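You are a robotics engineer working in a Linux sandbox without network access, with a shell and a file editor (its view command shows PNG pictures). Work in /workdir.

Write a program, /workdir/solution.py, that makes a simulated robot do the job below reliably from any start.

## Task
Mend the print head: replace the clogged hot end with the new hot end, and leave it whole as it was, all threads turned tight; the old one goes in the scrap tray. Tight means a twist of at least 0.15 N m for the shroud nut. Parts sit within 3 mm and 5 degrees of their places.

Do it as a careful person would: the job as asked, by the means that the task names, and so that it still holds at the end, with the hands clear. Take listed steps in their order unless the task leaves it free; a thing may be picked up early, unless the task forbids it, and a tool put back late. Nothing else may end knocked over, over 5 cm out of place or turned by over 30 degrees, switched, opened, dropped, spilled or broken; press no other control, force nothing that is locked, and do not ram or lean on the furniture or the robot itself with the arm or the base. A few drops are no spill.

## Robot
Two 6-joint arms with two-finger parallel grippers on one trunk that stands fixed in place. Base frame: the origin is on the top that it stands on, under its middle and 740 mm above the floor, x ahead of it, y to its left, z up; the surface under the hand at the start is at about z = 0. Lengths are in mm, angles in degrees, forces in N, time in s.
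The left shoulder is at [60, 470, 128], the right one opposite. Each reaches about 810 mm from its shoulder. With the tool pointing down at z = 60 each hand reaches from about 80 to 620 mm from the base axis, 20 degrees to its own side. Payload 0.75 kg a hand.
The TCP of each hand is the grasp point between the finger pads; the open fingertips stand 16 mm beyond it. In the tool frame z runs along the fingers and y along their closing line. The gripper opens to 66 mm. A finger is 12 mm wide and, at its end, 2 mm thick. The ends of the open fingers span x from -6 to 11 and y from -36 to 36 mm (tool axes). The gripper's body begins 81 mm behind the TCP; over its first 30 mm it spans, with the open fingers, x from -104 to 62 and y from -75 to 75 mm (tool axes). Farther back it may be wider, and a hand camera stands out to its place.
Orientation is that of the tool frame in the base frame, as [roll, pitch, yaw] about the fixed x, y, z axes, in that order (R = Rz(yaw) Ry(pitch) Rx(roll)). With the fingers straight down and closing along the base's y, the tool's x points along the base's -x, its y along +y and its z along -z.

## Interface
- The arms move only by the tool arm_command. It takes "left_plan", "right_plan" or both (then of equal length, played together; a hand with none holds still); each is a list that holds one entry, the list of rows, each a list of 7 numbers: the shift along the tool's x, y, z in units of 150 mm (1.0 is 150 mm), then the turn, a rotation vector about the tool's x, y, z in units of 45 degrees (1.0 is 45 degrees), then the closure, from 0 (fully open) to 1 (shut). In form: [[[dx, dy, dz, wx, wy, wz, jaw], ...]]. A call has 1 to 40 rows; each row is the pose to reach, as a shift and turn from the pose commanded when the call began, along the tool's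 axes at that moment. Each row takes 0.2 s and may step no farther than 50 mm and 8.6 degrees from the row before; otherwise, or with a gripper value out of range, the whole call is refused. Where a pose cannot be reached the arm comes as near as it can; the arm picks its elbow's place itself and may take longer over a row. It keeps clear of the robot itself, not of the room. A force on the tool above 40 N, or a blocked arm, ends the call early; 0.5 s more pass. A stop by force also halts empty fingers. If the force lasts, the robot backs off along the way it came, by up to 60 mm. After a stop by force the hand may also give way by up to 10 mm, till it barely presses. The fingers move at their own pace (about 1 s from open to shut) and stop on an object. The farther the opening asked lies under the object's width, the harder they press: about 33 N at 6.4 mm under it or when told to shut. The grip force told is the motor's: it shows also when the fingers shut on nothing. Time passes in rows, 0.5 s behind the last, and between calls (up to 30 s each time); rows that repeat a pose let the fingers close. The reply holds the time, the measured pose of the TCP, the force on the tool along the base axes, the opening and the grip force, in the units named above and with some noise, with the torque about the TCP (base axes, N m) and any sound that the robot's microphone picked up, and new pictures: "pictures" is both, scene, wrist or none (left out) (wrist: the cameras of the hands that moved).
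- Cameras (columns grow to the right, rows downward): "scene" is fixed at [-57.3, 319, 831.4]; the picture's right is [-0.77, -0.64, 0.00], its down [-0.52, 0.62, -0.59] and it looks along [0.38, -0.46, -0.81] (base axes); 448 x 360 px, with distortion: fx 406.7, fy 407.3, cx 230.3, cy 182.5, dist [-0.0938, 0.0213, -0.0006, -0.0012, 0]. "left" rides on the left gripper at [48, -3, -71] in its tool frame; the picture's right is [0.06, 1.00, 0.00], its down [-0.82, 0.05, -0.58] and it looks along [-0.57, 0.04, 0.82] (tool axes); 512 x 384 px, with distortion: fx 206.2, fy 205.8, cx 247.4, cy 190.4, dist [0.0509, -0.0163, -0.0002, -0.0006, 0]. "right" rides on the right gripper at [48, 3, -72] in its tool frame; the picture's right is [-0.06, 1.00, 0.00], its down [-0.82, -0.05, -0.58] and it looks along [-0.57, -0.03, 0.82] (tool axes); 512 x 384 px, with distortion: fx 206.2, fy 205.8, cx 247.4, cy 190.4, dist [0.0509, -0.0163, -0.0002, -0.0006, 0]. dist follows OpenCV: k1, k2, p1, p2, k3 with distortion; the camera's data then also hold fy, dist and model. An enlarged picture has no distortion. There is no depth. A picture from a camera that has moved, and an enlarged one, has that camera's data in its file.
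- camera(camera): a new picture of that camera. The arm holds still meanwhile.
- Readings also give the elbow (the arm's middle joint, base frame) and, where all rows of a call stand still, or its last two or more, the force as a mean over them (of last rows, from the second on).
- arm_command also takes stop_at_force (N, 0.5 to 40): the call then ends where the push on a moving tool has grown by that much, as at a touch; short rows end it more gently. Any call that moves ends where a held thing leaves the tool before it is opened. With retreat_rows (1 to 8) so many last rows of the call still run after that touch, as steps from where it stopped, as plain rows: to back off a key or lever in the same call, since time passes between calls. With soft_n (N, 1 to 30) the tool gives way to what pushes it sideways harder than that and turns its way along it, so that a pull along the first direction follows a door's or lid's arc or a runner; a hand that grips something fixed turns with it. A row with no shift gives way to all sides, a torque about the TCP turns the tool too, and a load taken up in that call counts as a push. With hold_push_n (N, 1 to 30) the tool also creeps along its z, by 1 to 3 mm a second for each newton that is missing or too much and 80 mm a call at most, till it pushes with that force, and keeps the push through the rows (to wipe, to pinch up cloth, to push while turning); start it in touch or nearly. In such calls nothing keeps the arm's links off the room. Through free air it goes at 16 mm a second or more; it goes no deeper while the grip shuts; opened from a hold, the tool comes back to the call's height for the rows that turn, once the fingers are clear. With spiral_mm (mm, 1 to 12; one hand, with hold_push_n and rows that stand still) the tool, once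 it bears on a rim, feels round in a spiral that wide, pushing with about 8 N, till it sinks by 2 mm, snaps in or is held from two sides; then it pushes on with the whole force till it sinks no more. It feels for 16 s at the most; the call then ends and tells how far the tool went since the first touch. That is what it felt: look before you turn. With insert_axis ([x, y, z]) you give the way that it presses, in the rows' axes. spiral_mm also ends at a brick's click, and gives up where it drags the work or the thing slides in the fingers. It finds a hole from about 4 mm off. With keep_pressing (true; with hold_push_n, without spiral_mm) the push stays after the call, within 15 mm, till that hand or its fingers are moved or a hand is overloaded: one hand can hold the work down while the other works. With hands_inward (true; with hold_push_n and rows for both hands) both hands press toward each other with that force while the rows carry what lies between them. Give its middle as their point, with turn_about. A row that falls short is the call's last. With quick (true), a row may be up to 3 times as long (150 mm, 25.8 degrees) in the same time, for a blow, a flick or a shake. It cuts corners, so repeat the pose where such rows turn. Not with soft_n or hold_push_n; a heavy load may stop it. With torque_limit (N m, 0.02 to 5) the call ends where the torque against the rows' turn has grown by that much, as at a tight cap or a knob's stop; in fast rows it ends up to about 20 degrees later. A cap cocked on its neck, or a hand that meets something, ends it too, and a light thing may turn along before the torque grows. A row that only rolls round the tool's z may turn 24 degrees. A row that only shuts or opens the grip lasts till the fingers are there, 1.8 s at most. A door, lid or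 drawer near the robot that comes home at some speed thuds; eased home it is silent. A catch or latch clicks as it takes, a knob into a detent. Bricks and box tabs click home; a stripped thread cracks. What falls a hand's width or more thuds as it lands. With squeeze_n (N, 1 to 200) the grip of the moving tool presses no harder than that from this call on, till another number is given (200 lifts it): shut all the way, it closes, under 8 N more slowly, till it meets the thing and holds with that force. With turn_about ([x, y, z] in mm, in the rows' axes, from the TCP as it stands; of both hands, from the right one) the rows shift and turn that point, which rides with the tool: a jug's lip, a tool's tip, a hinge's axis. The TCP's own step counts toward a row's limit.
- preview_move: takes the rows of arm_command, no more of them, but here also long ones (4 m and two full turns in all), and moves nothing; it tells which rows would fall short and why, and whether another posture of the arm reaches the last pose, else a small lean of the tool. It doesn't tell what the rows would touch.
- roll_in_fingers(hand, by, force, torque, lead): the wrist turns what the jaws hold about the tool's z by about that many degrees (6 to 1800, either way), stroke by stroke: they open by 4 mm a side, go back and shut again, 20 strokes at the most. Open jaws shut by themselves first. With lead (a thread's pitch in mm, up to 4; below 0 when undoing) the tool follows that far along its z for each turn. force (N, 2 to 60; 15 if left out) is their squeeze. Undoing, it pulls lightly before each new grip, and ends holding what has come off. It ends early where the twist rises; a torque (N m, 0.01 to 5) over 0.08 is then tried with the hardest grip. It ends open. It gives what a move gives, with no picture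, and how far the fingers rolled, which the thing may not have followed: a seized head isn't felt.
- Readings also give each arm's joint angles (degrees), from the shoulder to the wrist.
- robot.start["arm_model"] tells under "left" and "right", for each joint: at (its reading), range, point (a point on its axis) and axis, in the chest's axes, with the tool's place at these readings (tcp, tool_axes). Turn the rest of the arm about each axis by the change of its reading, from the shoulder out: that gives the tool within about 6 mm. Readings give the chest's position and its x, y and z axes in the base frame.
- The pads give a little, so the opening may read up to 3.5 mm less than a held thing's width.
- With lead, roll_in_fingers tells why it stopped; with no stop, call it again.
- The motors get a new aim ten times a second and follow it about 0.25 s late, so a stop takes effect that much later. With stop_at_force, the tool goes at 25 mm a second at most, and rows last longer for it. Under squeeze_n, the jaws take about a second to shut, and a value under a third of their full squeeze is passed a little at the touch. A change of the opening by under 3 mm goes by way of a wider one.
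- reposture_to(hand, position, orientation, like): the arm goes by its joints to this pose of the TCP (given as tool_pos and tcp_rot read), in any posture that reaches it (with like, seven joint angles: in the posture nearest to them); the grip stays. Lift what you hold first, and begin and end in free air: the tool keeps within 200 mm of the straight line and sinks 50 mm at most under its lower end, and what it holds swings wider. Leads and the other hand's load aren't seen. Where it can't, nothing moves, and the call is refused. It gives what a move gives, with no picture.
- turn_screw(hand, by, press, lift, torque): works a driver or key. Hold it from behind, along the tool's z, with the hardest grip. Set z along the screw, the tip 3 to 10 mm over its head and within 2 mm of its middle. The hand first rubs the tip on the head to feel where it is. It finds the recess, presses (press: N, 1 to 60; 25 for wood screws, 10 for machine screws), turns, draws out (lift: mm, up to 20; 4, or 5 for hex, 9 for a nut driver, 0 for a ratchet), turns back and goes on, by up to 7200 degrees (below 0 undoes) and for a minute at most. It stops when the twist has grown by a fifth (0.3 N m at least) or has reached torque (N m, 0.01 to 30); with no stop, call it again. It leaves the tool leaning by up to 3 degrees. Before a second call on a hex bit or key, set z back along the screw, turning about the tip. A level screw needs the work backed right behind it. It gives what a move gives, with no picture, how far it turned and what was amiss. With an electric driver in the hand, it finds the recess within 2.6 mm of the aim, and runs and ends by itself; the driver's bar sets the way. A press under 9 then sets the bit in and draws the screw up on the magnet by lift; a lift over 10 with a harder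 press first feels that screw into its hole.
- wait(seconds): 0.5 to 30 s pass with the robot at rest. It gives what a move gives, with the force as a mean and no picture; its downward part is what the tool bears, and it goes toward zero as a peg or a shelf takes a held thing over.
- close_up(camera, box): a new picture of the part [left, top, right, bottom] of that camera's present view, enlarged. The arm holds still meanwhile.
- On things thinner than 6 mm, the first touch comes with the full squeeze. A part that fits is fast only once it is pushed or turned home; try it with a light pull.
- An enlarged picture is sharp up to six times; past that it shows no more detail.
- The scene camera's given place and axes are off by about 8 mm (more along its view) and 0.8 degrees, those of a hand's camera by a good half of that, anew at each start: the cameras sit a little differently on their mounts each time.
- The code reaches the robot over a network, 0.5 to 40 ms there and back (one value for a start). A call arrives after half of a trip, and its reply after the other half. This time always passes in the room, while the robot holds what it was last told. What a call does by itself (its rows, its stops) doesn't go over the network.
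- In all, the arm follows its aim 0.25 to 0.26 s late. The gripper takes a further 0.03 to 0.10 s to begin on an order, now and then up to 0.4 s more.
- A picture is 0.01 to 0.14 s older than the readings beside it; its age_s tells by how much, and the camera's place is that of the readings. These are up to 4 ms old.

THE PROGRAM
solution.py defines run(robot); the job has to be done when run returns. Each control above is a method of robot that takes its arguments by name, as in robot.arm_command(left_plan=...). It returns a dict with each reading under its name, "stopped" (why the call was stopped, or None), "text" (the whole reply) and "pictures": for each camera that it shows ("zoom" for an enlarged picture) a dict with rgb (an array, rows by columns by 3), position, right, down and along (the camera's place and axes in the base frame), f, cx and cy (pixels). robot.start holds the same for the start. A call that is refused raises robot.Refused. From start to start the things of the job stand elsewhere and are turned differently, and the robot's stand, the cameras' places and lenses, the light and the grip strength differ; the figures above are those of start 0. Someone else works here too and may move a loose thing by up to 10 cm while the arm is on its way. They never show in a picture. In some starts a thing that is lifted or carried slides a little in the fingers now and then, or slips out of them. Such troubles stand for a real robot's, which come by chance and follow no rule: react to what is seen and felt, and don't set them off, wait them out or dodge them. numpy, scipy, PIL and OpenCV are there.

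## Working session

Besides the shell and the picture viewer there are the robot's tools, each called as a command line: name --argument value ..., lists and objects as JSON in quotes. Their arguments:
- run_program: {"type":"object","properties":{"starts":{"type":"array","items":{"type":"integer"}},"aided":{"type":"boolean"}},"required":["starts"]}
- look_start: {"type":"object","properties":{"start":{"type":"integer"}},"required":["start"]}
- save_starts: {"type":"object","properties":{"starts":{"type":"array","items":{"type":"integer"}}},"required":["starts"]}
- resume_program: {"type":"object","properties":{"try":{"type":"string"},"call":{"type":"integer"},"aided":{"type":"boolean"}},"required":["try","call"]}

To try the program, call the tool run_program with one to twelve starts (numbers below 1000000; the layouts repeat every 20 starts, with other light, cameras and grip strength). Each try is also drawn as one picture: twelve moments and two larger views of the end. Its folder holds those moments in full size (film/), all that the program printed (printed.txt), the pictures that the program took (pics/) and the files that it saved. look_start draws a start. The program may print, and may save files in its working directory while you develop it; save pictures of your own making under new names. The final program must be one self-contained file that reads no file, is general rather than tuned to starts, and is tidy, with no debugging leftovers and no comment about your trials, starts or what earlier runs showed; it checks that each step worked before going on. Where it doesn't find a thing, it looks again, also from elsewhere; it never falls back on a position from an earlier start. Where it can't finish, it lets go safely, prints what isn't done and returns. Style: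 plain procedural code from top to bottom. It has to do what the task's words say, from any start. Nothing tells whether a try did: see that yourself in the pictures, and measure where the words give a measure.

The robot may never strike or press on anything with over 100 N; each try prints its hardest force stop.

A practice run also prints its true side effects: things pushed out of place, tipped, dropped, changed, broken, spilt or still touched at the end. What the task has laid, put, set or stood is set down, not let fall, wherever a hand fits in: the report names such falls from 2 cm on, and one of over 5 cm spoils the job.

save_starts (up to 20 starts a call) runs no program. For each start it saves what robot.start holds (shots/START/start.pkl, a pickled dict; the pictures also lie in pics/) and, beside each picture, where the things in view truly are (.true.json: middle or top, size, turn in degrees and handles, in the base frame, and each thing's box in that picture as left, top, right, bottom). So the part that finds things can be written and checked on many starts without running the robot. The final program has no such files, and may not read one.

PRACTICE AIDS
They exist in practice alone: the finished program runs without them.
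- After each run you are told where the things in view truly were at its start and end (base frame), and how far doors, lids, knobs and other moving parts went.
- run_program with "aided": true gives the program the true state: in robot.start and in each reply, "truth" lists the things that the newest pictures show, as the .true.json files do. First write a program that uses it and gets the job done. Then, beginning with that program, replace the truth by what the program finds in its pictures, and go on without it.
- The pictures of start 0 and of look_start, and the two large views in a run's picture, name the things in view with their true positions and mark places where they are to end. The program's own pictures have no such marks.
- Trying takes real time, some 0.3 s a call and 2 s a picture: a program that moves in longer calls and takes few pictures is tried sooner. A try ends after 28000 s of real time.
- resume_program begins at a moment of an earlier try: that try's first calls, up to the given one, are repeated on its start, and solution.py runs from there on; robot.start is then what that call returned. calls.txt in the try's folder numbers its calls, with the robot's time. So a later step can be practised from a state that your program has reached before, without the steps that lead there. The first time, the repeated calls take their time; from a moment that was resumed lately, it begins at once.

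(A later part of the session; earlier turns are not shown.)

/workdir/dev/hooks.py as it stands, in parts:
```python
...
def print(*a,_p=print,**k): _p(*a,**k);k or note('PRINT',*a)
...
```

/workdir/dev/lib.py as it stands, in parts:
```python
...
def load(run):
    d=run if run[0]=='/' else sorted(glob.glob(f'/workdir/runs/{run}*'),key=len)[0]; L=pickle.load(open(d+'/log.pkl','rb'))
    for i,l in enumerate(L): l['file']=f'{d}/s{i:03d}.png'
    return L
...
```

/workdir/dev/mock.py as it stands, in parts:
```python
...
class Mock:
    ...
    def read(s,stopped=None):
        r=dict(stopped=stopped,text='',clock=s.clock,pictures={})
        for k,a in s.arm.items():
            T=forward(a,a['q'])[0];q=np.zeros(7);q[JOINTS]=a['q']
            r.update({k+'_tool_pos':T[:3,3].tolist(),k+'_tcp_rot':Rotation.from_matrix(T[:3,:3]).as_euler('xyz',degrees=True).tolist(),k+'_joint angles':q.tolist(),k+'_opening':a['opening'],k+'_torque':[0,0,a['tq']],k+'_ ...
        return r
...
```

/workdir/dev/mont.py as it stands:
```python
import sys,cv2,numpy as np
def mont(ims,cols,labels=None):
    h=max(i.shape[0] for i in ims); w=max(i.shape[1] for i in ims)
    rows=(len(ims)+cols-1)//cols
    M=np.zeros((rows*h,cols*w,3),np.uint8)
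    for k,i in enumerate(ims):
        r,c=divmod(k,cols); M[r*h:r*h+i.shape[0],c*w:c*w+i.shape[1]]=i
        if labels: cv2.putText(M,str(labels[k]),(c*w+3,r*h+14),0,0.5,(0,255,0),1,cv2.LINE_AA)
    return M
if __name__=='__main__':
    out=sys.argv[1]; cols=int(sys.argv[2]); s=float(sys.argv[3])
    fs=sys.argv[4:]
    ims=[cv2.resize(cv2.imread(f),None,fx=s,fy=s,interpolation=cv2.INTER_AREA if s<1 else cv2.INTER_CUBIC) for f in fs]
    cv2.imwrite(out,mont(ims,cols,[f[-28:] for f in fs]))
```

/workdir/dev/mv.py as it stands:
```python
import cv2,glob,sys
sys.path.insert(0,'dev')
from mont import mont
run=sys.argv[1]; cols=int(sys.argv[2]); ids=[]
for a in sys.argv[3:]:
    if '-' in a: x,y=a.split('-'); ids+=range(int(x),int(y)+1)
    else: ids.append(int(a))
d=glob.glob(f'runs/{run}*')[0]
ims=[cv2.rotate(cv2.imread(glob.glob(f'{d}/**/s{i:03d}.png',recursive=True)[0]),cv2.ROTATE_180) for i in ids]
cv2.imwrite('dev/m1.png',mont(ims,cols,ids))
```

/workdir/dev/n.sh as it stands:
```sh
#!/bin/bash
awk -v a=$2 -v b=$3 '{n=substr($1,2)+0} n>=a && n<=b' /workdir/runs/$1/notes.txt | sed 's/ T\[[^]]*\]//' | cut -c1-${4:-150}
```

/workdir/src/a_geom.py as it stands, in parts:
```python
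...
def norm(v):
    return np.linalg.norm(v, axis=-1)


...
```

View /workdir/dev/m1.png

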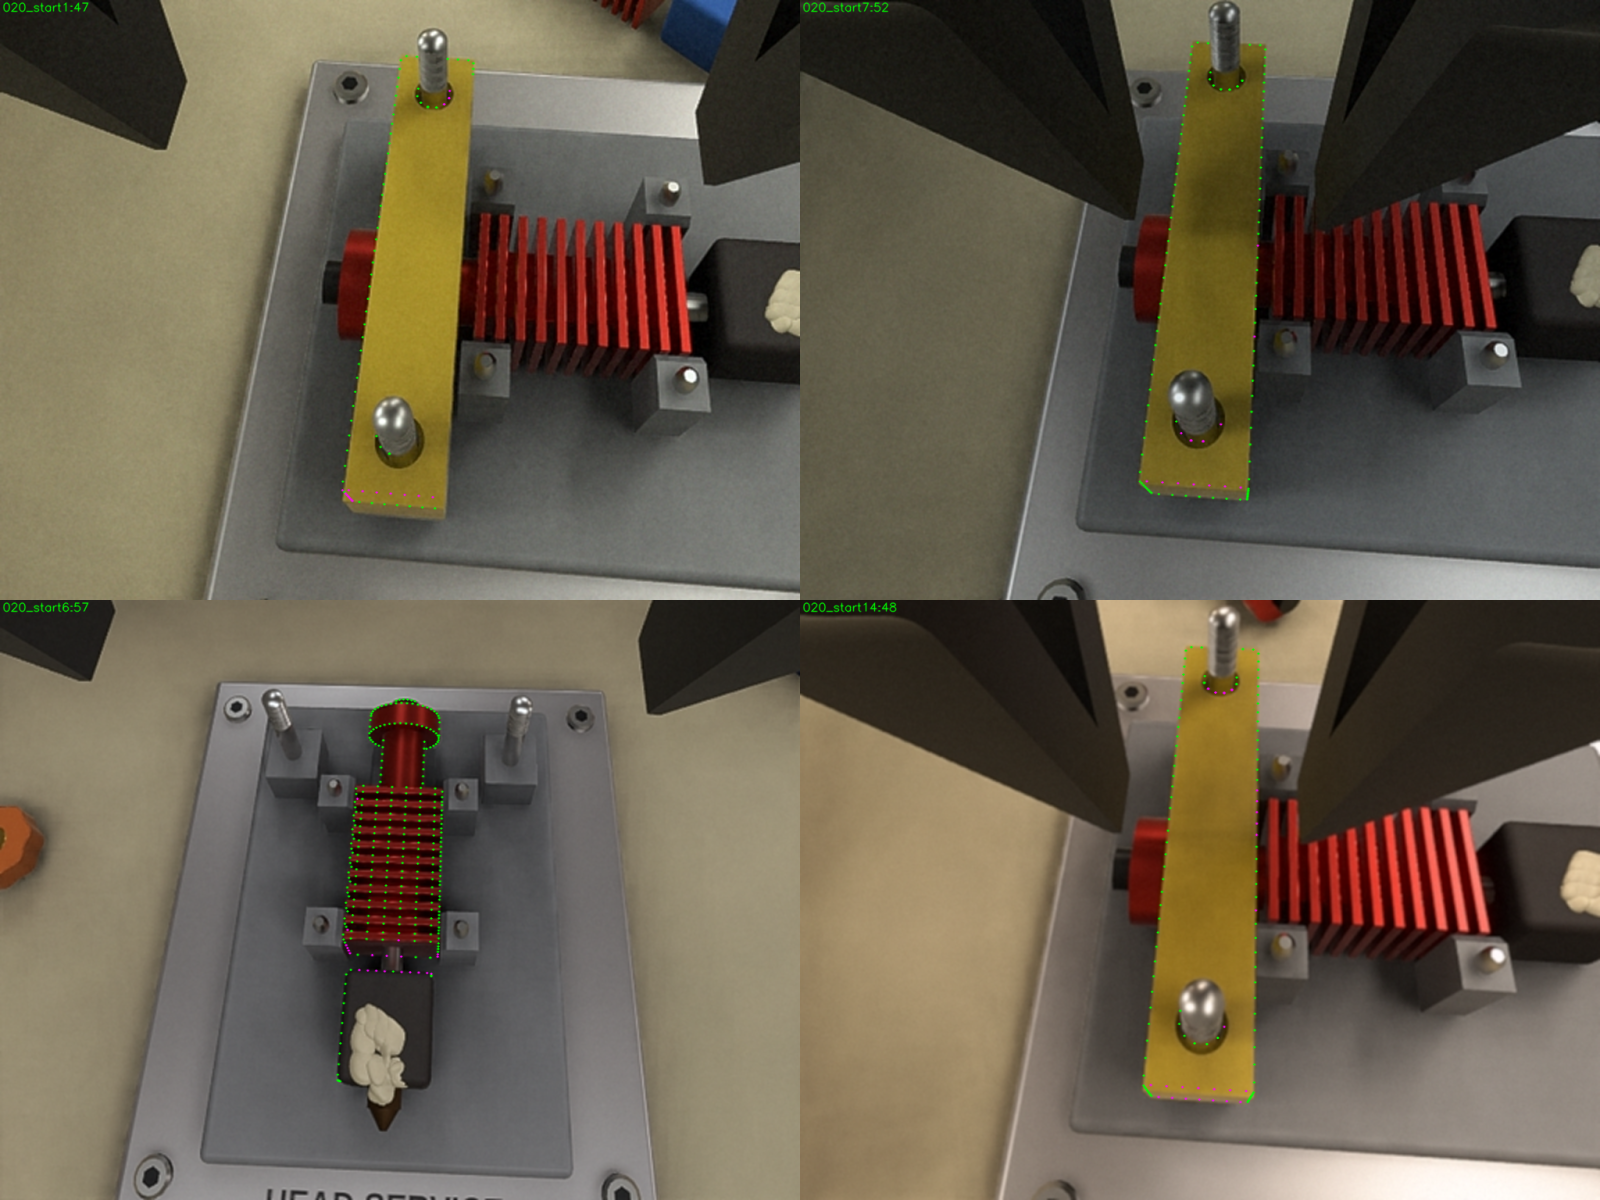

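```bash
cd /workdir/dev && ./n.sh 020_start3 900 1045 140 | grep -v " move \| settle \|head(table)" | cut -c1-140 | head -90
```

```text
[900 1596s] measure #224 right nut(astray) 0.87 o0.81 -> [ 0.1 -0.9  0.3] [0.1 0.1 0.3]
[900 1596s] set_down === left right nut on table [217.4 162.7   0. ] [ 0.  -0.  19.8]
[900 1596s] PRINT Setback: the right nut doesn't come tight.
[903 1602s] measure #225 right nut(table) 0.87 o0.84 -> [ 0.7 -0.1  0.1] [-0.5 -0.1  0.2]
[905 1604s] measure #226 right nut(table) 0.85 o0.82 -> [-1.3 -0.   0.2] [-0.3 -0.1 -0.1]
[909 1611s] pick_up === left right nut on left [ 0.4  0.1 20. ] [  69.2 -165.7   -0.2]
[911 1615s] measure #227 right nut(left) 0.82 o0.88 -> [0.5 0.5 0.2] [-0.1  0.5  0.1]
[914 1617s] measure #229 right nut(left) 0.8 o0.88 -> [-0. -0.  0.] [ 0.1  0.1 -0. ]
[923 1630s] wiggle z 89.8 err [3.7 1.6 0.6] F[-1.3, 3.0, -1.7] op 20.8 ff 23.7
[924 1633s] wiggle z 89.9 err [2.5 0.2 5. ] F[-3.1, 5.8, 0.8] op 20.8 ff 24.4
[925 1636s] wiggle z 89.8 err [2.3 0.3 6. ] F[0.7, -0.2, 7.9] op 20.8 ff 23.4
[926 1639s] wiggle z 89.8 err [2.3 0.1 7. ] F[0.1, -0.7, 7.7] op 20.8 ff 24.4
[926 1639s] lower right nut 10.1
[926 1639s] !! mount the right nut doesn't go in
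[926 1639s] PRINT Setback: the right nut doesn't go in.
[930 1644s] measure #231 right nut(left) 0.81 o0.89 -> [0.1 0.1 0.1] [ 0.4  0.4 -0.3]
[933 1647s] measure #233 right nut(left) 0.8 o0.89 -> [-0.  -0.   0.1] [ 0.   0.1 -0.2]
[940 1657s] wiggle z 89.1 err [ 1.  -0.2  1. ] F[1.7, -2.1, 4.1] op 20.8 ff 24.3
[941 1660s] wiggle z 85.4 err [-1.1  0.1  1.3] F[-0.1, -1.6, 0.9] op 20.8 ff 24.7
[942 1663s] wiggle z 80.2 err [-0.5  0.9 -0.2] F[-2.3, 3.8, -4.6] op 20.8 ff 23.6
[943 1666s] wiggle z 80.2 err [-0.4  0.6  4.9] F[-2.8, 4.7, 1.0] op 20.8 ff 24.2
[943 1666s] lower right nut 0.6
[946 1669s] measure #235 right nut(astray) 0.85 o0.87 -> [ 0.4 -0.6  0.9] [-0.3  0.1  0.3]
[947 1669s] mount === left right nut on head [0.  0.9 6.9] [-0.8 -0.1 20.7]
[949 1672s] measure #237 right nut(head) 0.87 o0.87 -> [-0.1 -0.2 -0.1] [-0.3 -0.2 -0.1]
[952 1674s] measure #239 right nut(head) 0.86 o0.87 -> [-0.1  0.7 -0. ] [ 0.1  0.  -0. ]
[956 1682s] roll -296 q6 -162.9 [251.9  34.5  80.7] [ -0.6   0.6 129.6] F[-2.0, 3.4, -0.5] op 20.8 ff 23.5
[958 1686s] roll 330 q6 166.3 [252.7  33.4  81.9] [-0.9  0.6 98.9] F[-0.2, -1.0, -0.5] op 32.8 ff 0.1
[961 1693s] roll -331 q6 -163.3 [253.1  33.1  78. ] [  0.1  -0.1 129.2] F[1.3, -4.0, -0.2] op 20.8 ff 24.1
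[963 1698s] roll 330 q6 165.9 [254.3  33.6  79.1] [ 0.1  0.1 98.7] F[1.8, -2.7, 1.0] op 32.8 ff 0.1
[965 1703s] roll -330 q6 -163.1 [253.7  32.9  78.6] [  0.4   0.6 129.9] F[1.2, -1.2, 0.3] op 20.4 ff 23.7
[967 1707s] roll 330 q6 165.6 [253.9  33.2  78.8] [ 0.1  0.6 98.7] F[-0.4, 0.4, 0.0] op 33.6 ff 0.1
[968 1711s] roll -330 q6 -163.1 [253.3  33.3  78.6] [  0.6   0.4 129.8] F[0.3, -2.6, 0.5] op 20.8 ff 23.9
[970 1716s] roll 330 q6 165.9 [253.8  33.3  78.8] [ 0.3  0.5 98.9] F[-0.9, 1.0, 0.1] op 32.8 ff 0.1
[971 1720s] roll -330 q6 -163.2 [253.5  33.1  78.2] [  0.3   0.5 129.7] F[0.8, -4.0, 0.7] op 20.8 ff 23.8
[973 1724s] roll 330 q6 166.4 [253.4  33.5  79.4] [ 0.4  0.4 99.3] F[0.7, -1.1, -0.2] op 32.8 ff 0.0
[978 1734s] roll -331 q6 -163.0 [253.   33.1  75.3] [ -0.2   0.5 129.7] F[0.5, -3.0, -0.4] op 20.8 ff 23.9
[980 1739s] roll 330 q6 166.2 [253.6  33.6  75.7] [-0.2  0.5 99. ] F[-2.6, 3.3, -2.2] op 32.8 ff 0.0
[981 1744s] STOP arm_command stopped in row 15 (left hand): the torque grew by the amount asked; the commanded pose is now the measured one
[981 1744s] roll -330 q6 -128.0 [253.2  33.5  75.7] [ -0.1   0.5 164.6] F[-0.6, 2.2, 0.3] op 20.8 ff 24.3
[983 1748s] roll 293 q6 165.7 [252.6  33.6  75.3] [-0.1  0.3 98.3] F[0.8, -0.4, 0.4] op 32.8 ff 0.1
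[984 1748s] measure #241 right nut(head) 0.88 o0.90 -> [-1.6  0.2  1.5] [-0.1 -0.7 10.7]
[986 1750s] STOP arm_command stopped in row 3 (left hand): the torque grew by the amount asked; the commanded pose is now the measured one
[986 1750s] roll -330 q6 160.3 [252.6  33.2  75.8] [-0.8  0.1 92.9] F[0.3, 0.1, 0.2] op 20.8 ff 23.7
[988 1752s] roll 5 q6 165.9 [252.4  33.3  75.7] [-0.7  0.2 98.5] F[-1.1, 2.4, -0.8] op 32.8 ff 0.0
[989 1752s] measure #243 right nut(head) 0.88 o0.90 -> [-0.9  0.3 -0. ] [-0.3 -0.9 -4.7]
[991 1754s] STOP arm_command stopped in row 3 (left hand): the torque grew by the amount asked; the commanded pose is now the measured one
[991 1754s] roll -330 q6 160.6 [252.5  32.7  76. ] [-1.   0.  92.7] F[0.8, -0.9, 0.1] op 20.8 ff 23.0
[993 1756s] roll 4 q6 165.9 [252.3  33.4  75.9] [-0.8 -0.1 98. ] F[-0.8, 3.9, -0.8] op 32.8 ff 0.0
[994 1756s] measure #245 right nut(head) 0.81 o0.92 -> [-0.9  0.   0. ] [ 0.  -1.  -2.8]
[996 1758s] STOP arm_command stopped in row 3 (left hand): the torque grew by the amount asked; the commanded pose is now the measured one
[996 1758s] roll -330 q6 163.5 [252.6  33.1  76. ] [-0.8  0.  95.8] F[0.3, 1.3, 0.2] op 20.8 ff 23.9
[998 1759s] roll 2 q6 165.8 [252.7  33.2  76. ] [-0.8  0.  98.1] F[0.2, 0.7, 0.0] op 32.8 ff 0.1
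[999 1759s] measure #247 right nut(head) 0.82 o0.91 -> [-0.9 -0.   0. ] [-0.  -0.9  4.8]
[1001 1763s] STOP arm_command stopped in row 3 (left hand): the torque grew by the amount asked; the commanded pose is now the measured one
[1001 1763s] roll -330 q6 160.9 [252.6  32.3  76. ] [-1.1  0.1 93.2] F[1.3, -2.3, -0.3] op 20.8 ff 23.4
[1003 1765s] roll 4 q6 165.8 [252.4  32.4  75.8] [-1.   0.2 98.1] F[-1.0, 1.8, -0.3] op 33.6 ff 0.1
[1004 1765s] measure #249 right nut(head) 0.88 o0.89 -> [-0.9  0.1 -0. ] [-0.2 -0.8  8.3]
[1006 1767s] STOP arm_command stopped in row 3 (left hand): the torque grew by the amount asked; the commanded pose is now the measured one
[1006 1767s] roll -330 q6 161.7 [252.6  32.5  75.8] [-1.   0.1 93.9] F[-1.4, 3.8, -0.4] op 20.8 ff 24.0
[1008 1769s] roll 3 q6 166.2 [253.   32.2  75.9] [-1.2  0.2 98.4] F[-0.2, 2.5, -1.1] op 32.8 ff 0.2
[1009 1769s] measure #251 right nut(head) 0.87 o0.89 -> [-0.9  0.   0.1] [-0.3 -0.8  7. ]
[1011 1772s] STOP arm_command stopped in row 3 (left hand): the torque grew by the amount asked; the commanded pose is now the measured one
[1011 1772s] roll -330 q6 160.6 [252.5  31.8  76.2] [-1.2  0.2 92.9] F[-1.2, 2.0, 0.5] op 20.8 ff 23.9
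[1013 1774s] roll 4 q6 166.8 [253.   32.1  76.1] [-1.3  0.1 99. ] F[0.6, -1.0, 0.9] op 32.8 ff 0.1
[1015 1775s] measure #253 right nut(head) 0.8 o0.92 -> [-1.   0.3  0.3] [ 0.1 -1.  -4.3]
[1017 1775s] measure #255 right nut(head) 0.81 o0.92 -> [-0.  -0.1 -0.1] [ 0.1 -0.3 -0.1]
[1020 1779s] measure #257 right nut(head) 0.86 o0.91 -> [ 1.   0.1 -0.1] [ 0.1 -0.1  0. ]
[1023 1782s] measure #259 right nut(head) 0.85 o0.92 -> [-0.6  0.1 -0. ] [ 0.2  0.2 -0.1]
[1029 1790s] roll 31 q6 165.3 [252.7  34.1  76.6] [-1.   1.5 98.5] F[0.4, -0.8, 0.5] op 20.8 ff 23.9
[1031 1794s] roll -330 q6 -163.0 [253.7  34.3  77.3] [ -0.6   1.9 130.3] F[-0.8, 0.3, 0.2] op 32.8 ff 0.1
[1033 1800s] STOP arm_command stopped in row 15 (left hand): the held thing left the tool; the commanded pose is now the measured one
[1033 1800s] !! roll stopped in row 15 (left hand): the held thing left the tool; the commanded pose is now the measured one
[1033 1800s] !! pick_up stopped in row 15 (left hand): the held thing left the tool; the commanded pose is now the measured one
[1033 1800s] PRINT Setback: stopped in row 15 (left hand): the held thing left the tool; the commanded pose is now the measured one.
[1037 1805s] measure #261 right nut(head) 0.88 o0.92 -> [-0.1  0.4  0.1] [-0.7 -0.7 16.3]
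[1040 1808s] measure #263 right nut(head) 0.85 o0.92 -> [-0.8  0.4  0.1] [-0. -0. -0.]
```

```bash
cd /workdir/dev && awk '{n=substr($1,2)+0} n>=1040 && n<=1314' ../runs/020_start3/notes.txt | grep -v " settle \|head(table)\|op 3[23]\.\| !! " | grep -v " move .*\] $" | sed 's/ F\[[^]]*\]//' | cut -c1-135 | head -100; python - <<'E'
from lib import *
L=load('020_start3')
print([(l['call'],x['centre'][2],x['yaw']) for l in L[252::2] for x in l['truth'] or [] if 'nut' in x['name'] and 'centre' in x and x['centre'][1]<60])
E
```

```text
[1040 1808s] measure #263 right nut(head) 0.85 o0.92 -> [-0.8  0.4  0.1] [-0. -0. -0.]
[1049 1822s] STOP arm_command stopped in row 10 (left hand): the torque grew by the amount asked; the commanded pose is now the measure
[1049 1822s] roll -302 q6 -35.9 [252.4  34.1  76.5] [  -0.7   -1.  -103. ] T[-0.08, 0.03, -0.07] op 20.8 ff 24.0
[1056 1830s] measure #265 right nut(head) 0.85 o0.92 -> [ 0.7 -1.6 -0.2] [ 0.8  0.5 14.5]
[1058 1832s] STOP arm_command stopped in row 3 (left hand): the torque grew by the amount asked; the commanded pose is now the measured
[1058 1832s] roll -330 q6 158.9 [252.4  27.1  79. ] [-1.5  0.5 91. ] T[-0.04, 0.07, -0.15] op 19.6 ff 23.8
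[1067 1842s] measure #267 right nut(head) 0.8 o0.92 -> [ 0.3 -0.8  0.2] [  0.6   0.5 -12. ]
[1069 1844s] STOP arm_command stopped in row 3 (left hand): the torque grew by the amount asked; the commanded pose is now the measured
[1069 1844s] roll -327 q6 161.5 [252.8  32.4  77.8] [ 0.1  0.8 94.4] T[-0.04, 0.02, -0.19] op 20.8 ff 23.8
[1077 1853s] measure #269 right nut(head) 0.89 o0.90 -> [ 0.6 -0.8 -0. ] [0.7 0.3 7.9]
[1079 1855s] STOP arm_command stopped in row 3 (left hand): the torque grew by the amount asked; the commanded pose is now the measured
[1079 1855s] roll -329 q6 159.9 [252.5  31.5  78.4] [-0.7  0.1 92.2] T[-0.08, 0.07, -0.18] op 20.8 ff 24.0
[1083 1858s] measure #271 right nut(head) 0.88 o0.90 -> [ 0.6 -0.4 -0. ] [0.7 0.4 2.3]
[1085 1860s] STOP arm_command stopped in row 3 (left hand): the torque grew by the amount asked; the commanded pose is now the measured
[1085 1860s] roll -329 q6 161.6 [252.6  32.4  79. ] [-0.7 -0.4 93.6] T[-0.02, 0.2, -0.16] op 20.4 ff 23.6
[1090 1865s] measure #273 right nut(head) 0.89 o0.91 -> [ 0.7 -1.1 -0.2] [0.7 0.4 6. ]
[1092 1867s] STOP arm_command stopped in row 3 (left hand): the torque grew by the amount asked; the commanded pose is now the measured
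[1092 1867s] roll -328 q6 158.1 [252.8  32.7  77.2] [ 0.2  0.8 90.9] T[-0.17, -0.12, -0.11] op 20.8 ff 23.6
[1095 1868s] measure #275 right nut(head) 0.79 o0.92 -> [ 0.6 -0.7 -0.1] [ 0.6  0.9 -5.4]
[1097 1870s] STOP arm_command stopped in row 3 (left hand): the torque grew by the amount asked; the commanded pose is now the measured
[1097 1870s] roll -330 q6 161.8 [252.7  33.3  77.1] [ 0.3  0.6 94.9] T[-0.11, -0.14, -0.13] op 20.8 ff 24.3
[1100 1872s] measure #277 right nut(head) 0.8 o0.93 -> [ 0.8 -0.7  0.1] [0.5 0.9 5.1]
[1102 1874s] STOP arm_command stopped in row 3 (left hand): the torque grew by the amount asked; the commanded pose is now the measured
[1102 1874s] roll -330 q6 163.1 [252.7  33.   76.9] [ 0.1  0.5 95.9] T[0.04, 0.01, -0.13] op 20.8 ff 24.0
[1105 1876s] measure #279 right nut(head) 0.79 o0.93 -> [ 0.6 -0.5  0. ] [0.6 0.8 4. ]
[1107 1878s] STOP arm_command stopped in row 3 (left hand): the torque grew by the amount asked; the commanded pose is now the measured
[1107 1878s] roll -330 q6 161.7 [252.9  32.2  77. ] [-0.1  0.8 94.5] T[-0.11, -0.08, -0.09] op 20.8 ff 24.3
[1112 1883s] measure #281 right nut(head) 0.8 o0.92 -> [ 0.6 -0.8  0.3] [0.6 0.7 4.5]
[1114 1885s] STOP arm_command stopped in row 3 (left hand): the torque grew by the amount asked; the commanded pose is now the measured
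[1114 1885s] roll -329 q6 162.8 [252.7  32.8  78.3] [ 0.1  0.6 95.6] T[-0.03, -0.02, -0.14] op 20.8 ff 24.1
[1118 1888s] measure #283 right nut(head) 0.8 o0.93 -> [ 0.8 -0.6 -0.1] [0.6 0.8 3.4]
[1120 1890s] STOP arm_command stopped in row 3 (left hand): the torque grew by the amount asked; the commanded pose is now the measured
[1120 1890s] roll -329 q6 160.4 [252.9  31.4  78.3] [-0.2  0.7 93.1] T[-0.09, -0.04, -0.14] op 20.8 ff 23.3
[1128 1898s] measure #285 right nut(head) 0.82 o0.91 -> [ 0.8 -0.5 -0.2] [0.7 0.6 6.8]
[1130 1900s] STOP arm_command stopped in row 3 (left hand): the torque grew by the amount asked; the commanded pose is now the measured
[1130 1900s] roll -329 q6 163.1 [252.8  32.5  76.3] [-0.1 -0.4 95.2] T[-0.18, 0.08, -0.15] op 20.8 ff 23.9
[1133 1902s] measure #287 right nut(head) 0.9 o0.90 -> [ 0.7 -0.8  0. ] [ 0.7  0.5 10.2]
[1135 1906s] STOP arm_command stopped in row 3 (left hand): the torque grew by the amount asked; the commanded pose is now the measured
[1135 1906s] roll -330 q6 159.4 [252.6  32.1  76.2] [-0.2 -0.3 91.5] T[-0.09, -0.07, -0.11] op 20.8 ff 23.3
[1140 1911s] measure #289 right nut(head) 0.79 o0.92 -> [ 0.6 -0.7  0.2] [ 0.6  0.8 -8.9]
[1142 1911s] measure #291 right nut(head) 0.8 o0.92 -> [ 0.1 -0.  -0.1] [ 0.1  0.2 -0. ]
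[1145 1915s] measure #293 right nut(head) 0.86 o0.92 -> [-1.4  0.6 -0. ] [0.1 0.2 0.4]
[1148 1918s] measure #295 right nut(head) 0.84 o0.92 -> [ 0.8 -0.6 -0.1] [-0.2 -0.1  0. ]
[1156 1928s] roll 35 q6 165.5 [252.6  33.1  78.4] [-0.8 -0.2 97.8] T[0.21, 0.04, -0.18] op 20.8 ff 23.4
[1162 1939s] STOP arm_command stopped in row 10 (left hand): the held thing left the tool; the commanded pose is now the measured one
[1162 1939s] PRINT Setback: stopped in row 10 (left hand): the held thing left the tool; the commanded pose is now the measured one.
[1164 1942s] move l [255.4  48.8 113.7] [  1.1   2.8 -82.8] err [-0.5 -0.6 -1.3] T[0.02, 0.04, -0.01] op 12.0 ff 0.1
[1166 1945s] measure #297 right nut(head) 0.8 o0.86 -> [-0.3 -0.2 -1.3] [ 0.4  0.1 19.7]
[1169 1947s] measure #299 right nut(head) 0.89 o0.85 -> [ 0.2 -1.1  0.4] [ 0.6 -0.1  1.1]
[1178 1959s] STOP arm_command stopped in row 3 (left hand): the torque grew by the amount asked; the commanded pose is now the measured
[1178 1959s] roll -171 q6 1.4 [252.8  32.8  76.8] [ -0.3  -1.1 -66.5] T[-0.13, 0.0, -0.14] op 20.8 ff 23.8
[1181 1962s] measure #301 right nut(head) 0.89 o0.89 -> [ 0.  -2.9 -0.6] [ 0.7 -0.2 13.3]
[1183 1965s] STOP arm_command stopped in row 3 (left hand): the torque grew by the amount asked; the commanded pose is now the measured
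[1183 1965s] roll -330 q6 160.5 [252.7  28.7  77.5] [-2.1  0.6 92.8] T[0.01, 0.08, -0.15] op 20.0 ff 23.6
[1190 1972s] measure #303 right nut(head) 0.89 o0.90 -> [-0.4 -1.3 -0. ] [ 1.   0.  10.7]
[1192 1974s] STOP arm_command stopped in row 3 (left hand): the torque grew by the amount asked; the commanded pose is now the measured
[1192 1974s] roll -329 q6 159.3 [252.8  33.4  78.2] [ 0.1  0.4 92. ] T[-0.12, -0.06, -0.23] op 20.8 ff 23.9
[1195 1976s] measure #305 right nut(head) 0.87 o0.90 -> [-0.5 -0.9 -0.2] [ 0.8 -0.4 -4.8]
[1197 1978s] STOP arm_command stopped in row 3 (left hand): the torque grew by the amount asked; the commanded pose is now the measured
[1197 1978s] roll -330 q6 160.2 [252.7  32.4  78.2] [-0.2  0.5 92.8] T[-0.07, -0.08, -0.09] op 20.8 ff 23.8
[1200 1980s] measure #307 right nut(head) 0.77 0.77 0.77 0.78 o0.92 -> [-0.  -1.   0.1] [ 1.3  0.3 -6.8]
[1202 1982s] STOP arm_command stopped in row 3 (left hand): the torque grew by the amount asked; the commanded pose is now the measured
[1202 1982s] roll -330 q6 163.2 [252.7  32.8  78.1] [-0.2  0.4 95.8] T[-0.03, 0.0, -0.15] op 20.8 ff 23.3
[1205 1984s] measure #309 right nut(head) 0.81 o0.93 -> [ 0.1 -1.   0.1] [1.1 0.2 3.6]
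[1207 1986s] STOP arm_command stopped in row 3 (left hand): the torque grew by the amount asked; the commanded pose is now the measured
[1207 1986s] roll -330 q6 162.5 [252.7  32.7  77.8] [-0.2  0.4 95.2] T[-0.04, 0.0, -0.14] op 20.8 ff 24.1
[1210 1988s] measure #311 right nut(head) 0.8 o0.92 -> [ 0.1 -1.1 -0.1] [1.  0.2 3.1]
[1212 1990s] STOP arm_command stopped in row 3 (left hand): the torque grew by the amount asked; the commanded pose is now the measured
[1212 1990s] roll -330 q6 162.1 [252.7  32.5  78. ] [-0.4  0.2 94.5] T[-0.16, -0.09, -0.08] op 20.8 ff 23.1
[1218 1996s] measure #313 right nut(head) 0.8 o0.93 -> [ 0.4 -0.8  0.2] [1.1 0.2 5.5]
[1220 1998s] STOP arm_command stopped in row 3 (left hand): the torque grew by the amount asked; the commanded pose is now the measured
[1220 1998s] roll -329 q6 162.2 [252.6  32.3  78.2] [-0.5 -0.1 94.4] T[0.06, 0.09, -0.17] op 20.8 ff 23.9
[1224 2001s] measure #315 right nut(head) 0.82 o0.91 -> [ 0.2 -1.  -0.3] [0.9 0.  7.5]
[1226 2003s] STOP arm_command stopped in row 3 (left hand): the torque grew by the amount asked; the commanded pose is now the measured
[1226 2003s] roll -329 q6 162.8 [252.7  32.1  78.3] [-0.7 -0.2 94.9] T[0.0, 0.1, -0.12] op 20.8 ff 24.0
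[1229 2005s] measure #317 right nut(head) 0.88 o0.89 -> [-0.  -0.9  0. ] [ 0.9 -0.2 10.6]
[1231 2007s] STOP arm_command stopped in row 3 (left hand): the torque grew by the amount asked; the commanded pose is now the measured
[1231 2007s] roll -330 q6 159.2 [252.6  31.9  78.5] [-0.8 -0.1 91.3] T[-0.07, 0.05, -0.18] op 20.8 ff 24.2
[1234 2009s] measure #319 right nut(head) 0.88 o0.91 -> [-0.  -0.8  0.3] [ 0.9 -0.2  2.1]
[1236 2013s] STOP arm_command stopped in row 3 (left hand): the torque grew by the amount asked; the commanded pose is now the measured
[1236 2013s] roll -330 q6 160.4 [252.5  31.1  77.7] [-1.1  0.  92.6] T[0.03, 0.13, -0.17] op 20.8 ff 24.1
[1240 2016s] measure #321 right nut(head) 0.88 o0.91 -> [ 0.4 -0.2 -0. ] [ 1.  -0.3  7.3]
[1242 2020s] STOP arm_command stopped in row 3 (left hand): the torque grew by the amount asked; the commanded pose is now the measured
[1242 2020s] roll -329 q6 160.9 [252.5  33.   77.7] [-0.7 -0.5 92.8] T[-0.14, -0.01, -0.17] op 20.8 ff 23.8
[1246 2023s] measure #323 right nut(head) 0.82 o0.92 -> [-0.2 -1.  -0. ] [ 1.1  0.1 -5.1]
[1248 2027s] STOP arm_command stopped in row 3 (left hand): the torque grew by the amount asked; the commanded pose is now the measured
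[1248 2027s] roll -329 q6 161.9 [252.3  33.7  78.2] [-0.5 -0.7 93.8] T[0.07, 0.18, -0.18] op 20.8 ff 23.4
[1251 2029s] measure #325 right nut(head) 0.9 o0.90 -> [ 0.2 -1.  -0.1] [ 0.8 -0.1 12.3]
[1253 2029s] measure #327 right nut(head) 0.89 o0.90 -> [ 0.  -0.1 -0.1] [ 0.2  0.  -0.1]
[1256 2036s] measure #329 right nut(head) 0.87 o0.92 -> [-0.1  1.4  0.1] [0.1 0.  0.1]
[1259 2038s] measure #331 right nut(head) 0.86 o0.91 -> [ 0.1 -0.5 -0.1] [-0.   0.3 -0.1]
[1262 2042s] roll 23 q6 165.2 [252.   33.9  77.8] [-1.1  0.4 97.6] T[-0.04, -0.1, -0.13] op 20.8 ff 24.0
[1268 2054s] roll 331 q6 166.0 [252.3  32.5  78. ] [ 0.   0.1 98.6] T[0.03, 0.11, -0.04] op 20.8 ff 23.9
[1271 2062s] roll 330 q6 166.3 [252.2  32.4  78.5] [-0.2  0.2 98.9] T[-0.04, 0.12, 0.0] op 20.8 ff 24.0
[1274 2070s] roll 330 q6 166.2 [252.1  32.5  78.7] [-0.1  0.3 98.9] T[0.09, 0.19, -0.01] op 20.8 ff 23.3
[1277 2079s] roll 330 q6 165.7 [252.3  32.5  79. ] [-0.1  0.3 98.4] T[0.07, 0.04, -0.05] op 20.8 ff 24.3
[1278 2080s] move l [252.2  32.7  81.1] [ 0.2  0.1 98.9] err [-0.1  0.2 -4.4] T[-0.15, -0.01, -0.01] op 20.8 ff 24.1
[1284 2093s] roll 329 q6 166.2 [252.2  33.1  80.7] [ 0.2 -0.2 98.7] T[0.13, 0.23, -0.03] op 20.8 ff 24.4
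[1285 2094s] move l [252.3  33.8  81.9] [ 0.5 -0.3 98.8] err [ 0.   0.7 -5.3] T[-0.16, -0.03, 0.02] op 20.8 ff 23.8
[1290 2106s] roll 330 q6 166.0 [252.1  33.3  79.9] [ 0.2 -0.1 98.5] T[-0.05, 0.09, 0.0] op 20.4 ff 24.1
[(1010, 62.0, -147.0), (1016, 62.0, -156.0), (1018, 62.0, -156.0), (1021, 62.0, -156.0), (1024, 62.0, -156.0), (1038, 62.0, 24.0), (1041, 62.0, 24.0), (1057, 62.0, -133.0), (1068, 62.0, -152.0), (1078, 62.0, -147.0), (1084, 62.0, -149.0), (1091, 62.0, -148.0), (1096, 62.0, -160.0), (1101, 62.0, -158.0), (1106, 62.0, -157.0), (1113, 62.0, -157.0), (1119, 62.0, -155.0), (1129, 62.0, -152.0), (1134, 62.0, -145.0), (1141, 62.0, -161.0), (1143, 62.0, -161.0), (1146, 62.0, -161.0), (1149, 62.0, -161.0), (1167, 62.0, -151.0), (1170, 62.0, -151.0), (1182, 62.0, -143.0), (1191, 62.0, -137.0), (1196, 62.0, -148.0), (1201, 62.0, -160.0), (1206, 62.0, -160.0), (1211, 62.0, -159.0), (1219, 62.0, -158.0), (1225, 62.0, -153.0), (1230, 62.0, -145.0), (1235, 62.0, -150.0), (1241, 62.0, -148.0), (1247, 62.0, -157.0), (1252, 62.0, -149.0), (1254, 62.0, -149.0), (1257, 62.0, -149.0), (1260, 62.0, -149.0), (1304, 94.0, -65.0)]
```

```bash
cd /workdir/dev && ./n.sh 020_start3 1291 1320 170 | grep -v "!!\|settle" | awk '{if($2=="measure"){c[$3]++; if(c[$3]>2) next} print}'; python mv.py 2>/dev/null; cd ..; python dev/mv.py 020_start3 3 333-338
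```

```text
[1291 2108s] move l [252.   33.8  82.6] [ 0.6 -0.3 98.9] err [-0.1  0.5 -3.8] F[-0.6, -0.1, -6.3] op 20.4 ff 24.0
[1293 2112s] roll -330 q6 -162.9 [250.8  33.3  84.4] [  0.7  -0.5 129.6] F[1.4, -2.9, -0.4] op 33.6 ff 0.1
[1294 2113s] move l [251.9  31.9  82. ] [ -0.1   0.  129.2] err [-0.6 -0.8  2. ] 
[1295 2115s] move l [251.9  33.1  78.7] [  0.1   0.1 129.3] err [-0.6  0.4 -1.3] 
[1296 2119s] roll 330 q6 166.3 [251.8  33.4  79.5] [ 0.1  0.  98.8] F[-0.6, 1.8, 0.3] op 20.8 ff 24.2
[1297 2120s] move l [251.4  33.5  85.6] [ 0.3 -0.  99.1] err [-0.4  0.1 -0.4] F[1.2, -1.7, 0.2] op 20.8 ff 24.2
[1298 2122s] move l [251.4  33.3  97.9] [ 0.4 -0.1 99.1] err [ 0.  -0.3  0.2] F[1.1, -0.4, 0.3] op 20.8 ff 24.0
[1298 2122s] pick_up === left right nut on left [ 1.7 -1.4 19.5] [ 116.3 -137.3   -0.4]
[1299 2126s] move l [244.2 165.6  50.7] [ 0.4  0.3 99.2] err [-4.2 -0.8  1.2] 
[1300 2126s] measure #333 right nut(left) 0.4 0.4 0.84 o0.84 -> [-1.3  2.2  1.7] [-1.  -0.5 21.2]
[1300 2126s] PRINT Setback: the right nut has slipped.
[1302 2131s] move l [239.8 164.5 116.1] [ 0.   0.6 99.5] err [-4.4 -1.1  1.1] F[0.4, 1.1, 0.2] op 20.8 ff 23.5
[1303 2135s] move l [251.5  32.5 106. ] [ 1.2 -0.5 39.2] err [-1.4  0.9  0.6] 
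[1304 2135s] measure #334 right nut(left) 0.83 o0.85 -> [-0.2 -0.3  0.5] [ 2.  -0.8  0.3]
[1304 2135s] PRINT Setback: the right nut has slipped.
[1304 2135s] STEP False
[1304 2135s] CHECKPOINT withdraw 
[1306 2138s] move l [251.1  32.8 114.6] [ 1.4 -0.3 39.5] err [-0.5  0.5 -0.4] F[0.0, -2.1, -1.0] op 20.8 ff 24.6
[1307 2142s] move l [213.5 162.3  47.5] [-0.4  1.8 84.4] err [-6.8 -2.9  0.1] 
[1308 2142s] measure #335 right nut(left) 0.86 o0.85 -> [ 0.1  0.3 -0.5] [-2.1  0.6 -0.2]
[1309 2144s] move l [218.2 163.4  30.3] [ 1.8  0.3 85.3] err [-2.1 -1.2 -0.6] F[-1.3, 1.0, -1.2] op 20.8 ff 24.0
[1310 2147s] move l [219.3 161.6  18.3] [ 1.1  0.4 84.3] err [-1.1 -3.1  4.4] F[-0.4, 0.6, 5.6] op 20.8 ff 24.5
[1312 2150s] move l [218.8 160.4  54.8] [ 0.8  0.6 85.1] err [-0.8 -0.7  2.6] 
[1313 2150s] measure #336 right nut(astray) 0.9 o0.79 -> [ 0.3 -0.4 -0. ] [-0.2 -0.2 -0.1]
[1313 2150s] set_down === left right nut on table [219.3 161.6   0.4] [ 0.  0. 25.]
[1314 2155s] move l [202.7 368.7 202.5] [-0.9 -0.4  0.3] err [-7.3 -1.3  2.5] 
[1314 2155s] STEP True
[1314 2155s] PRINT Not done: tighten the right nut; check the tray.Traceback (most recent call last):
  File "/workdir/dev/mv.py", line 9, in <module>
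    ims=[cv2.rotate(cv2.imread(glob.glob(f'{d}/**/s{i:03d}.png',recursive=True)[0]),cv2.ROTATE_180) for i in ids]
                               ~~~~~~~~~~~~~~~~~~~~~~~~~~~~~~~~~~~~~~~~~~~~~~~~^^^
IndexError: list index out of range
```

View /workdir/dev/m1.png

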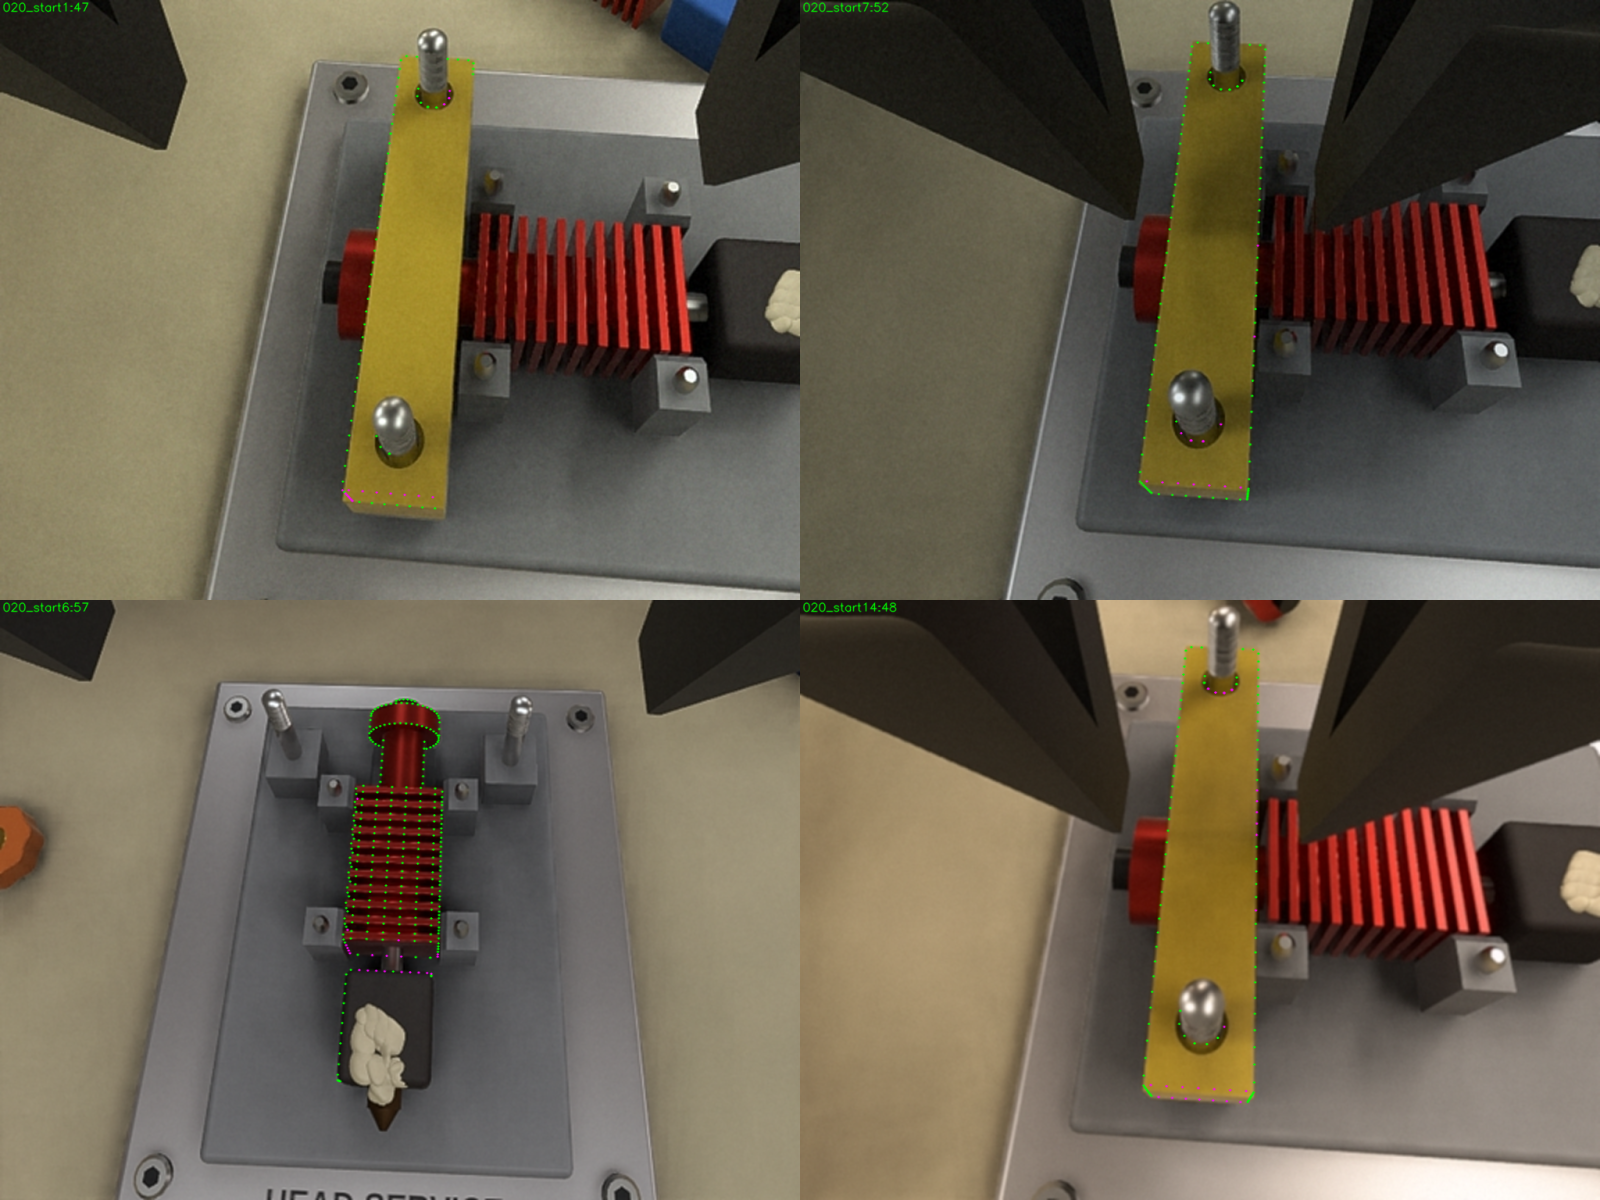

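```bash
cd /workdir/dev && python - <<'E'
from lib import *
import re
L=load('020_start3')
for l in L[20::20]:
    a=l['job']['arms']['left'];print(l['call'],a['sag'],a['drag'])
for d in sorted(glob.glob('/workdir/runs/020_*')):
    if not os.path.isdir(d): continue
    t=open(d+'/notes.txt').read()
    E=np.array([[float(x) for x in m.split()] for m in re.findall(r' move [lr] .* err \[([^\]]*)\] \n',t)])
    W=np.array([[float(x) for x in m.split()] for m in re.findall(r' wiggle .* err \[([^\]]*)\]',t)])
    l=load(d)[-1]
    print(d[-7:],len(E),np.percentile(norm(E[:,:2]),[50,90,100]),np.percentile(E[:,2],[0,50,100]),'wig',len(W),np.percentile(norm(W[:,:2]),[50,90,100]),[a['drag'][:3] for a in l['job']['arms'].values()])
E
```

```text
34 [ 0.32 -0.33  0.03 -0.05  0.09  0.18] [0.14 0.8  0.5  0.22 0.22 0.2 ]
137 [ 0.03 -0.21  0.01  0.34  0.08 -0.23] [0.17 0.72 0.54 0.23 0.27 0.17]
201 [ 0.06 -0.33  0.13  0.4  -0.1  -0.11] [0.17 0.65 0.55 0.2  0.42 0.14]
277 [ 0.27 -0.32 -0.05  0.39 -0.01 -0.11] [0.19 0.81 0.49 0.26 0.3  0.19]
340 [ 0.07 -0.38  0.1   0.24 -0.02 -0.12] [0.2  0.85 0.45 0.35 0.3  0.16]
433 [ 0.09 -0.3  -0.2   0.08 -0.03 -1.09] [0.19 0.83 0.45 0.29 0.29 0.21]
522 [-0.01 -0.45 -0.08  0.01  0.05 -1.44] [0.18 0.83 0.51 0.2  0.26 0.31]
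611 [ 0.02 -0.04 -0.26 -0.21  0.14 -0.44] [0.19 0.88 0.5  0.27 0.23 0.32]
691 [ 0.07 -0.38  0.05  0.03 -0.14 -1.73] [0.18 0.84 0.53 0.28 0.22 0.41]
779 [ 0.01 -0.21  0.05 -0.02 -0.13 -0.74] [0.23 0.82 0.45 0.3  0.19 0.36]
850 [ 0.03 -0.23 -0.02  0.03 -0.02 -1.49] [0.23 0.82 0.48 0.3  0.14 0.36]
953 [-0.18 -0.27 -0.13  0.16  0.11 -1.5 ] [0.3  0.78 0.54 0.32 0.21 0.3 ]
1024 [-0.19 -0.19 -0.17  0.22 -0.02 -1.7 ] [0.3  0.8  0.49 0.31 0.23 0.32]
1106 [ 0.03 -0.24 -0.16 -0.03 -0.15 -1.43] [0.32 0.79 0.47 0.3  0.33 0.83]
1170 [ 0.06 -0.24 -0.1   0.16 -0.09 -0.81] [0.31 0.79 0.49 0.29 0.3  0.92]
1235 [ 0.11 -0.27 -0.03 -0.08 -0.14 -0.75] [0.3  0.78 0.52 0.31 0.38 1.4 ]
_start1 128 [1.3  2.44 5.85] [-4.3  0.1  5.8] wig 26 [0.47 1.32 2.  ] [array([0.19, 0.83, 0.48]), array([0.15, 0.74, 0.51])]
start10 134 [1.3  2.58 5.66] [-8.   0.1  5.2] wig 21 [0.41 0.94 1.26] [array([0.17, 0.76, 0.48]), array([0.16, 0.74, 0.5 ])]
start13 128 [1.04 2.   6.36] [-7.   0.2  4.8] wig 23 [0.58 0.92 2.3 ] [array([0.18, 0.78, 0.49]), array([0.14, 0.74, 0.51])]
start14 147 [1.3  2.49 5.1 ] [-7.3  0.1  5.2] wig 22 [0.5  0.89 1.14] [array([0.16, 0.84, 0.43]), array([0.15, 0.77, 0.47])]
start17 134 [1.   2.08 5.64] [-3.3  0.3  4.9] wig 21 [0.54 0.89 1.22] [array([0.15, 0.84, 0.44]), array([0.14, 0.77, 0.48])]
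_start2 135 [1.32 2.37 6.72] [-5.9  0.1  3.7] wig 24 [0.47 1.08 1.22] [array([0.19, 0.78, 0.49]), array([0.14, 0.72, 0.56])]
_start3 244 [1.31 2.97 7.42] [-5.8  0.1  4.1] wig 36 [0.74 2.07 4.03] [array([0.3 , 0.83, 0.44]), array([0.16, 0.8 , 0.47])]
_start4 150 [1.34 2.61 5.92] [-3.9  0.3  6.1] wig 22 [0.52 0.72 1.14] [array([0.19, 0.86, 0.44]), array([0.16, 0.81, 0.41])]
_start6 141 [1.2  2.42 4.11] [-7.4  0.4  3.6] wig 23 [0.57 1.13 1.36] [array([0.24, 0.91, 0.52]), array([0.17, 0.73, 0.53])]
_start7 142 [1.1  2.55 5.32] [-5.2  0.3  5. ] wig 23 [0.5  0.87 1.41] [array([0.19, 0.85, 0.39]), array([0.16, 0.76, 0.45])]
_start8 135 [1.2  2.53 4.11] [-5.6  0.3  4. ] wig 23 [0.73 1.04 1.53] [array([0.16, 0.88, 0.51]), array([0.15, 0.74, 0.45])]
_start9 139 [1.14 2.31 6.8 ] [-4.3  0.2  4.8] wig 23 [0.7  1.14 1.3 ] [array([0.15, 0.81, 0.58]), array([0.14, 0.77, 0.49])]
```

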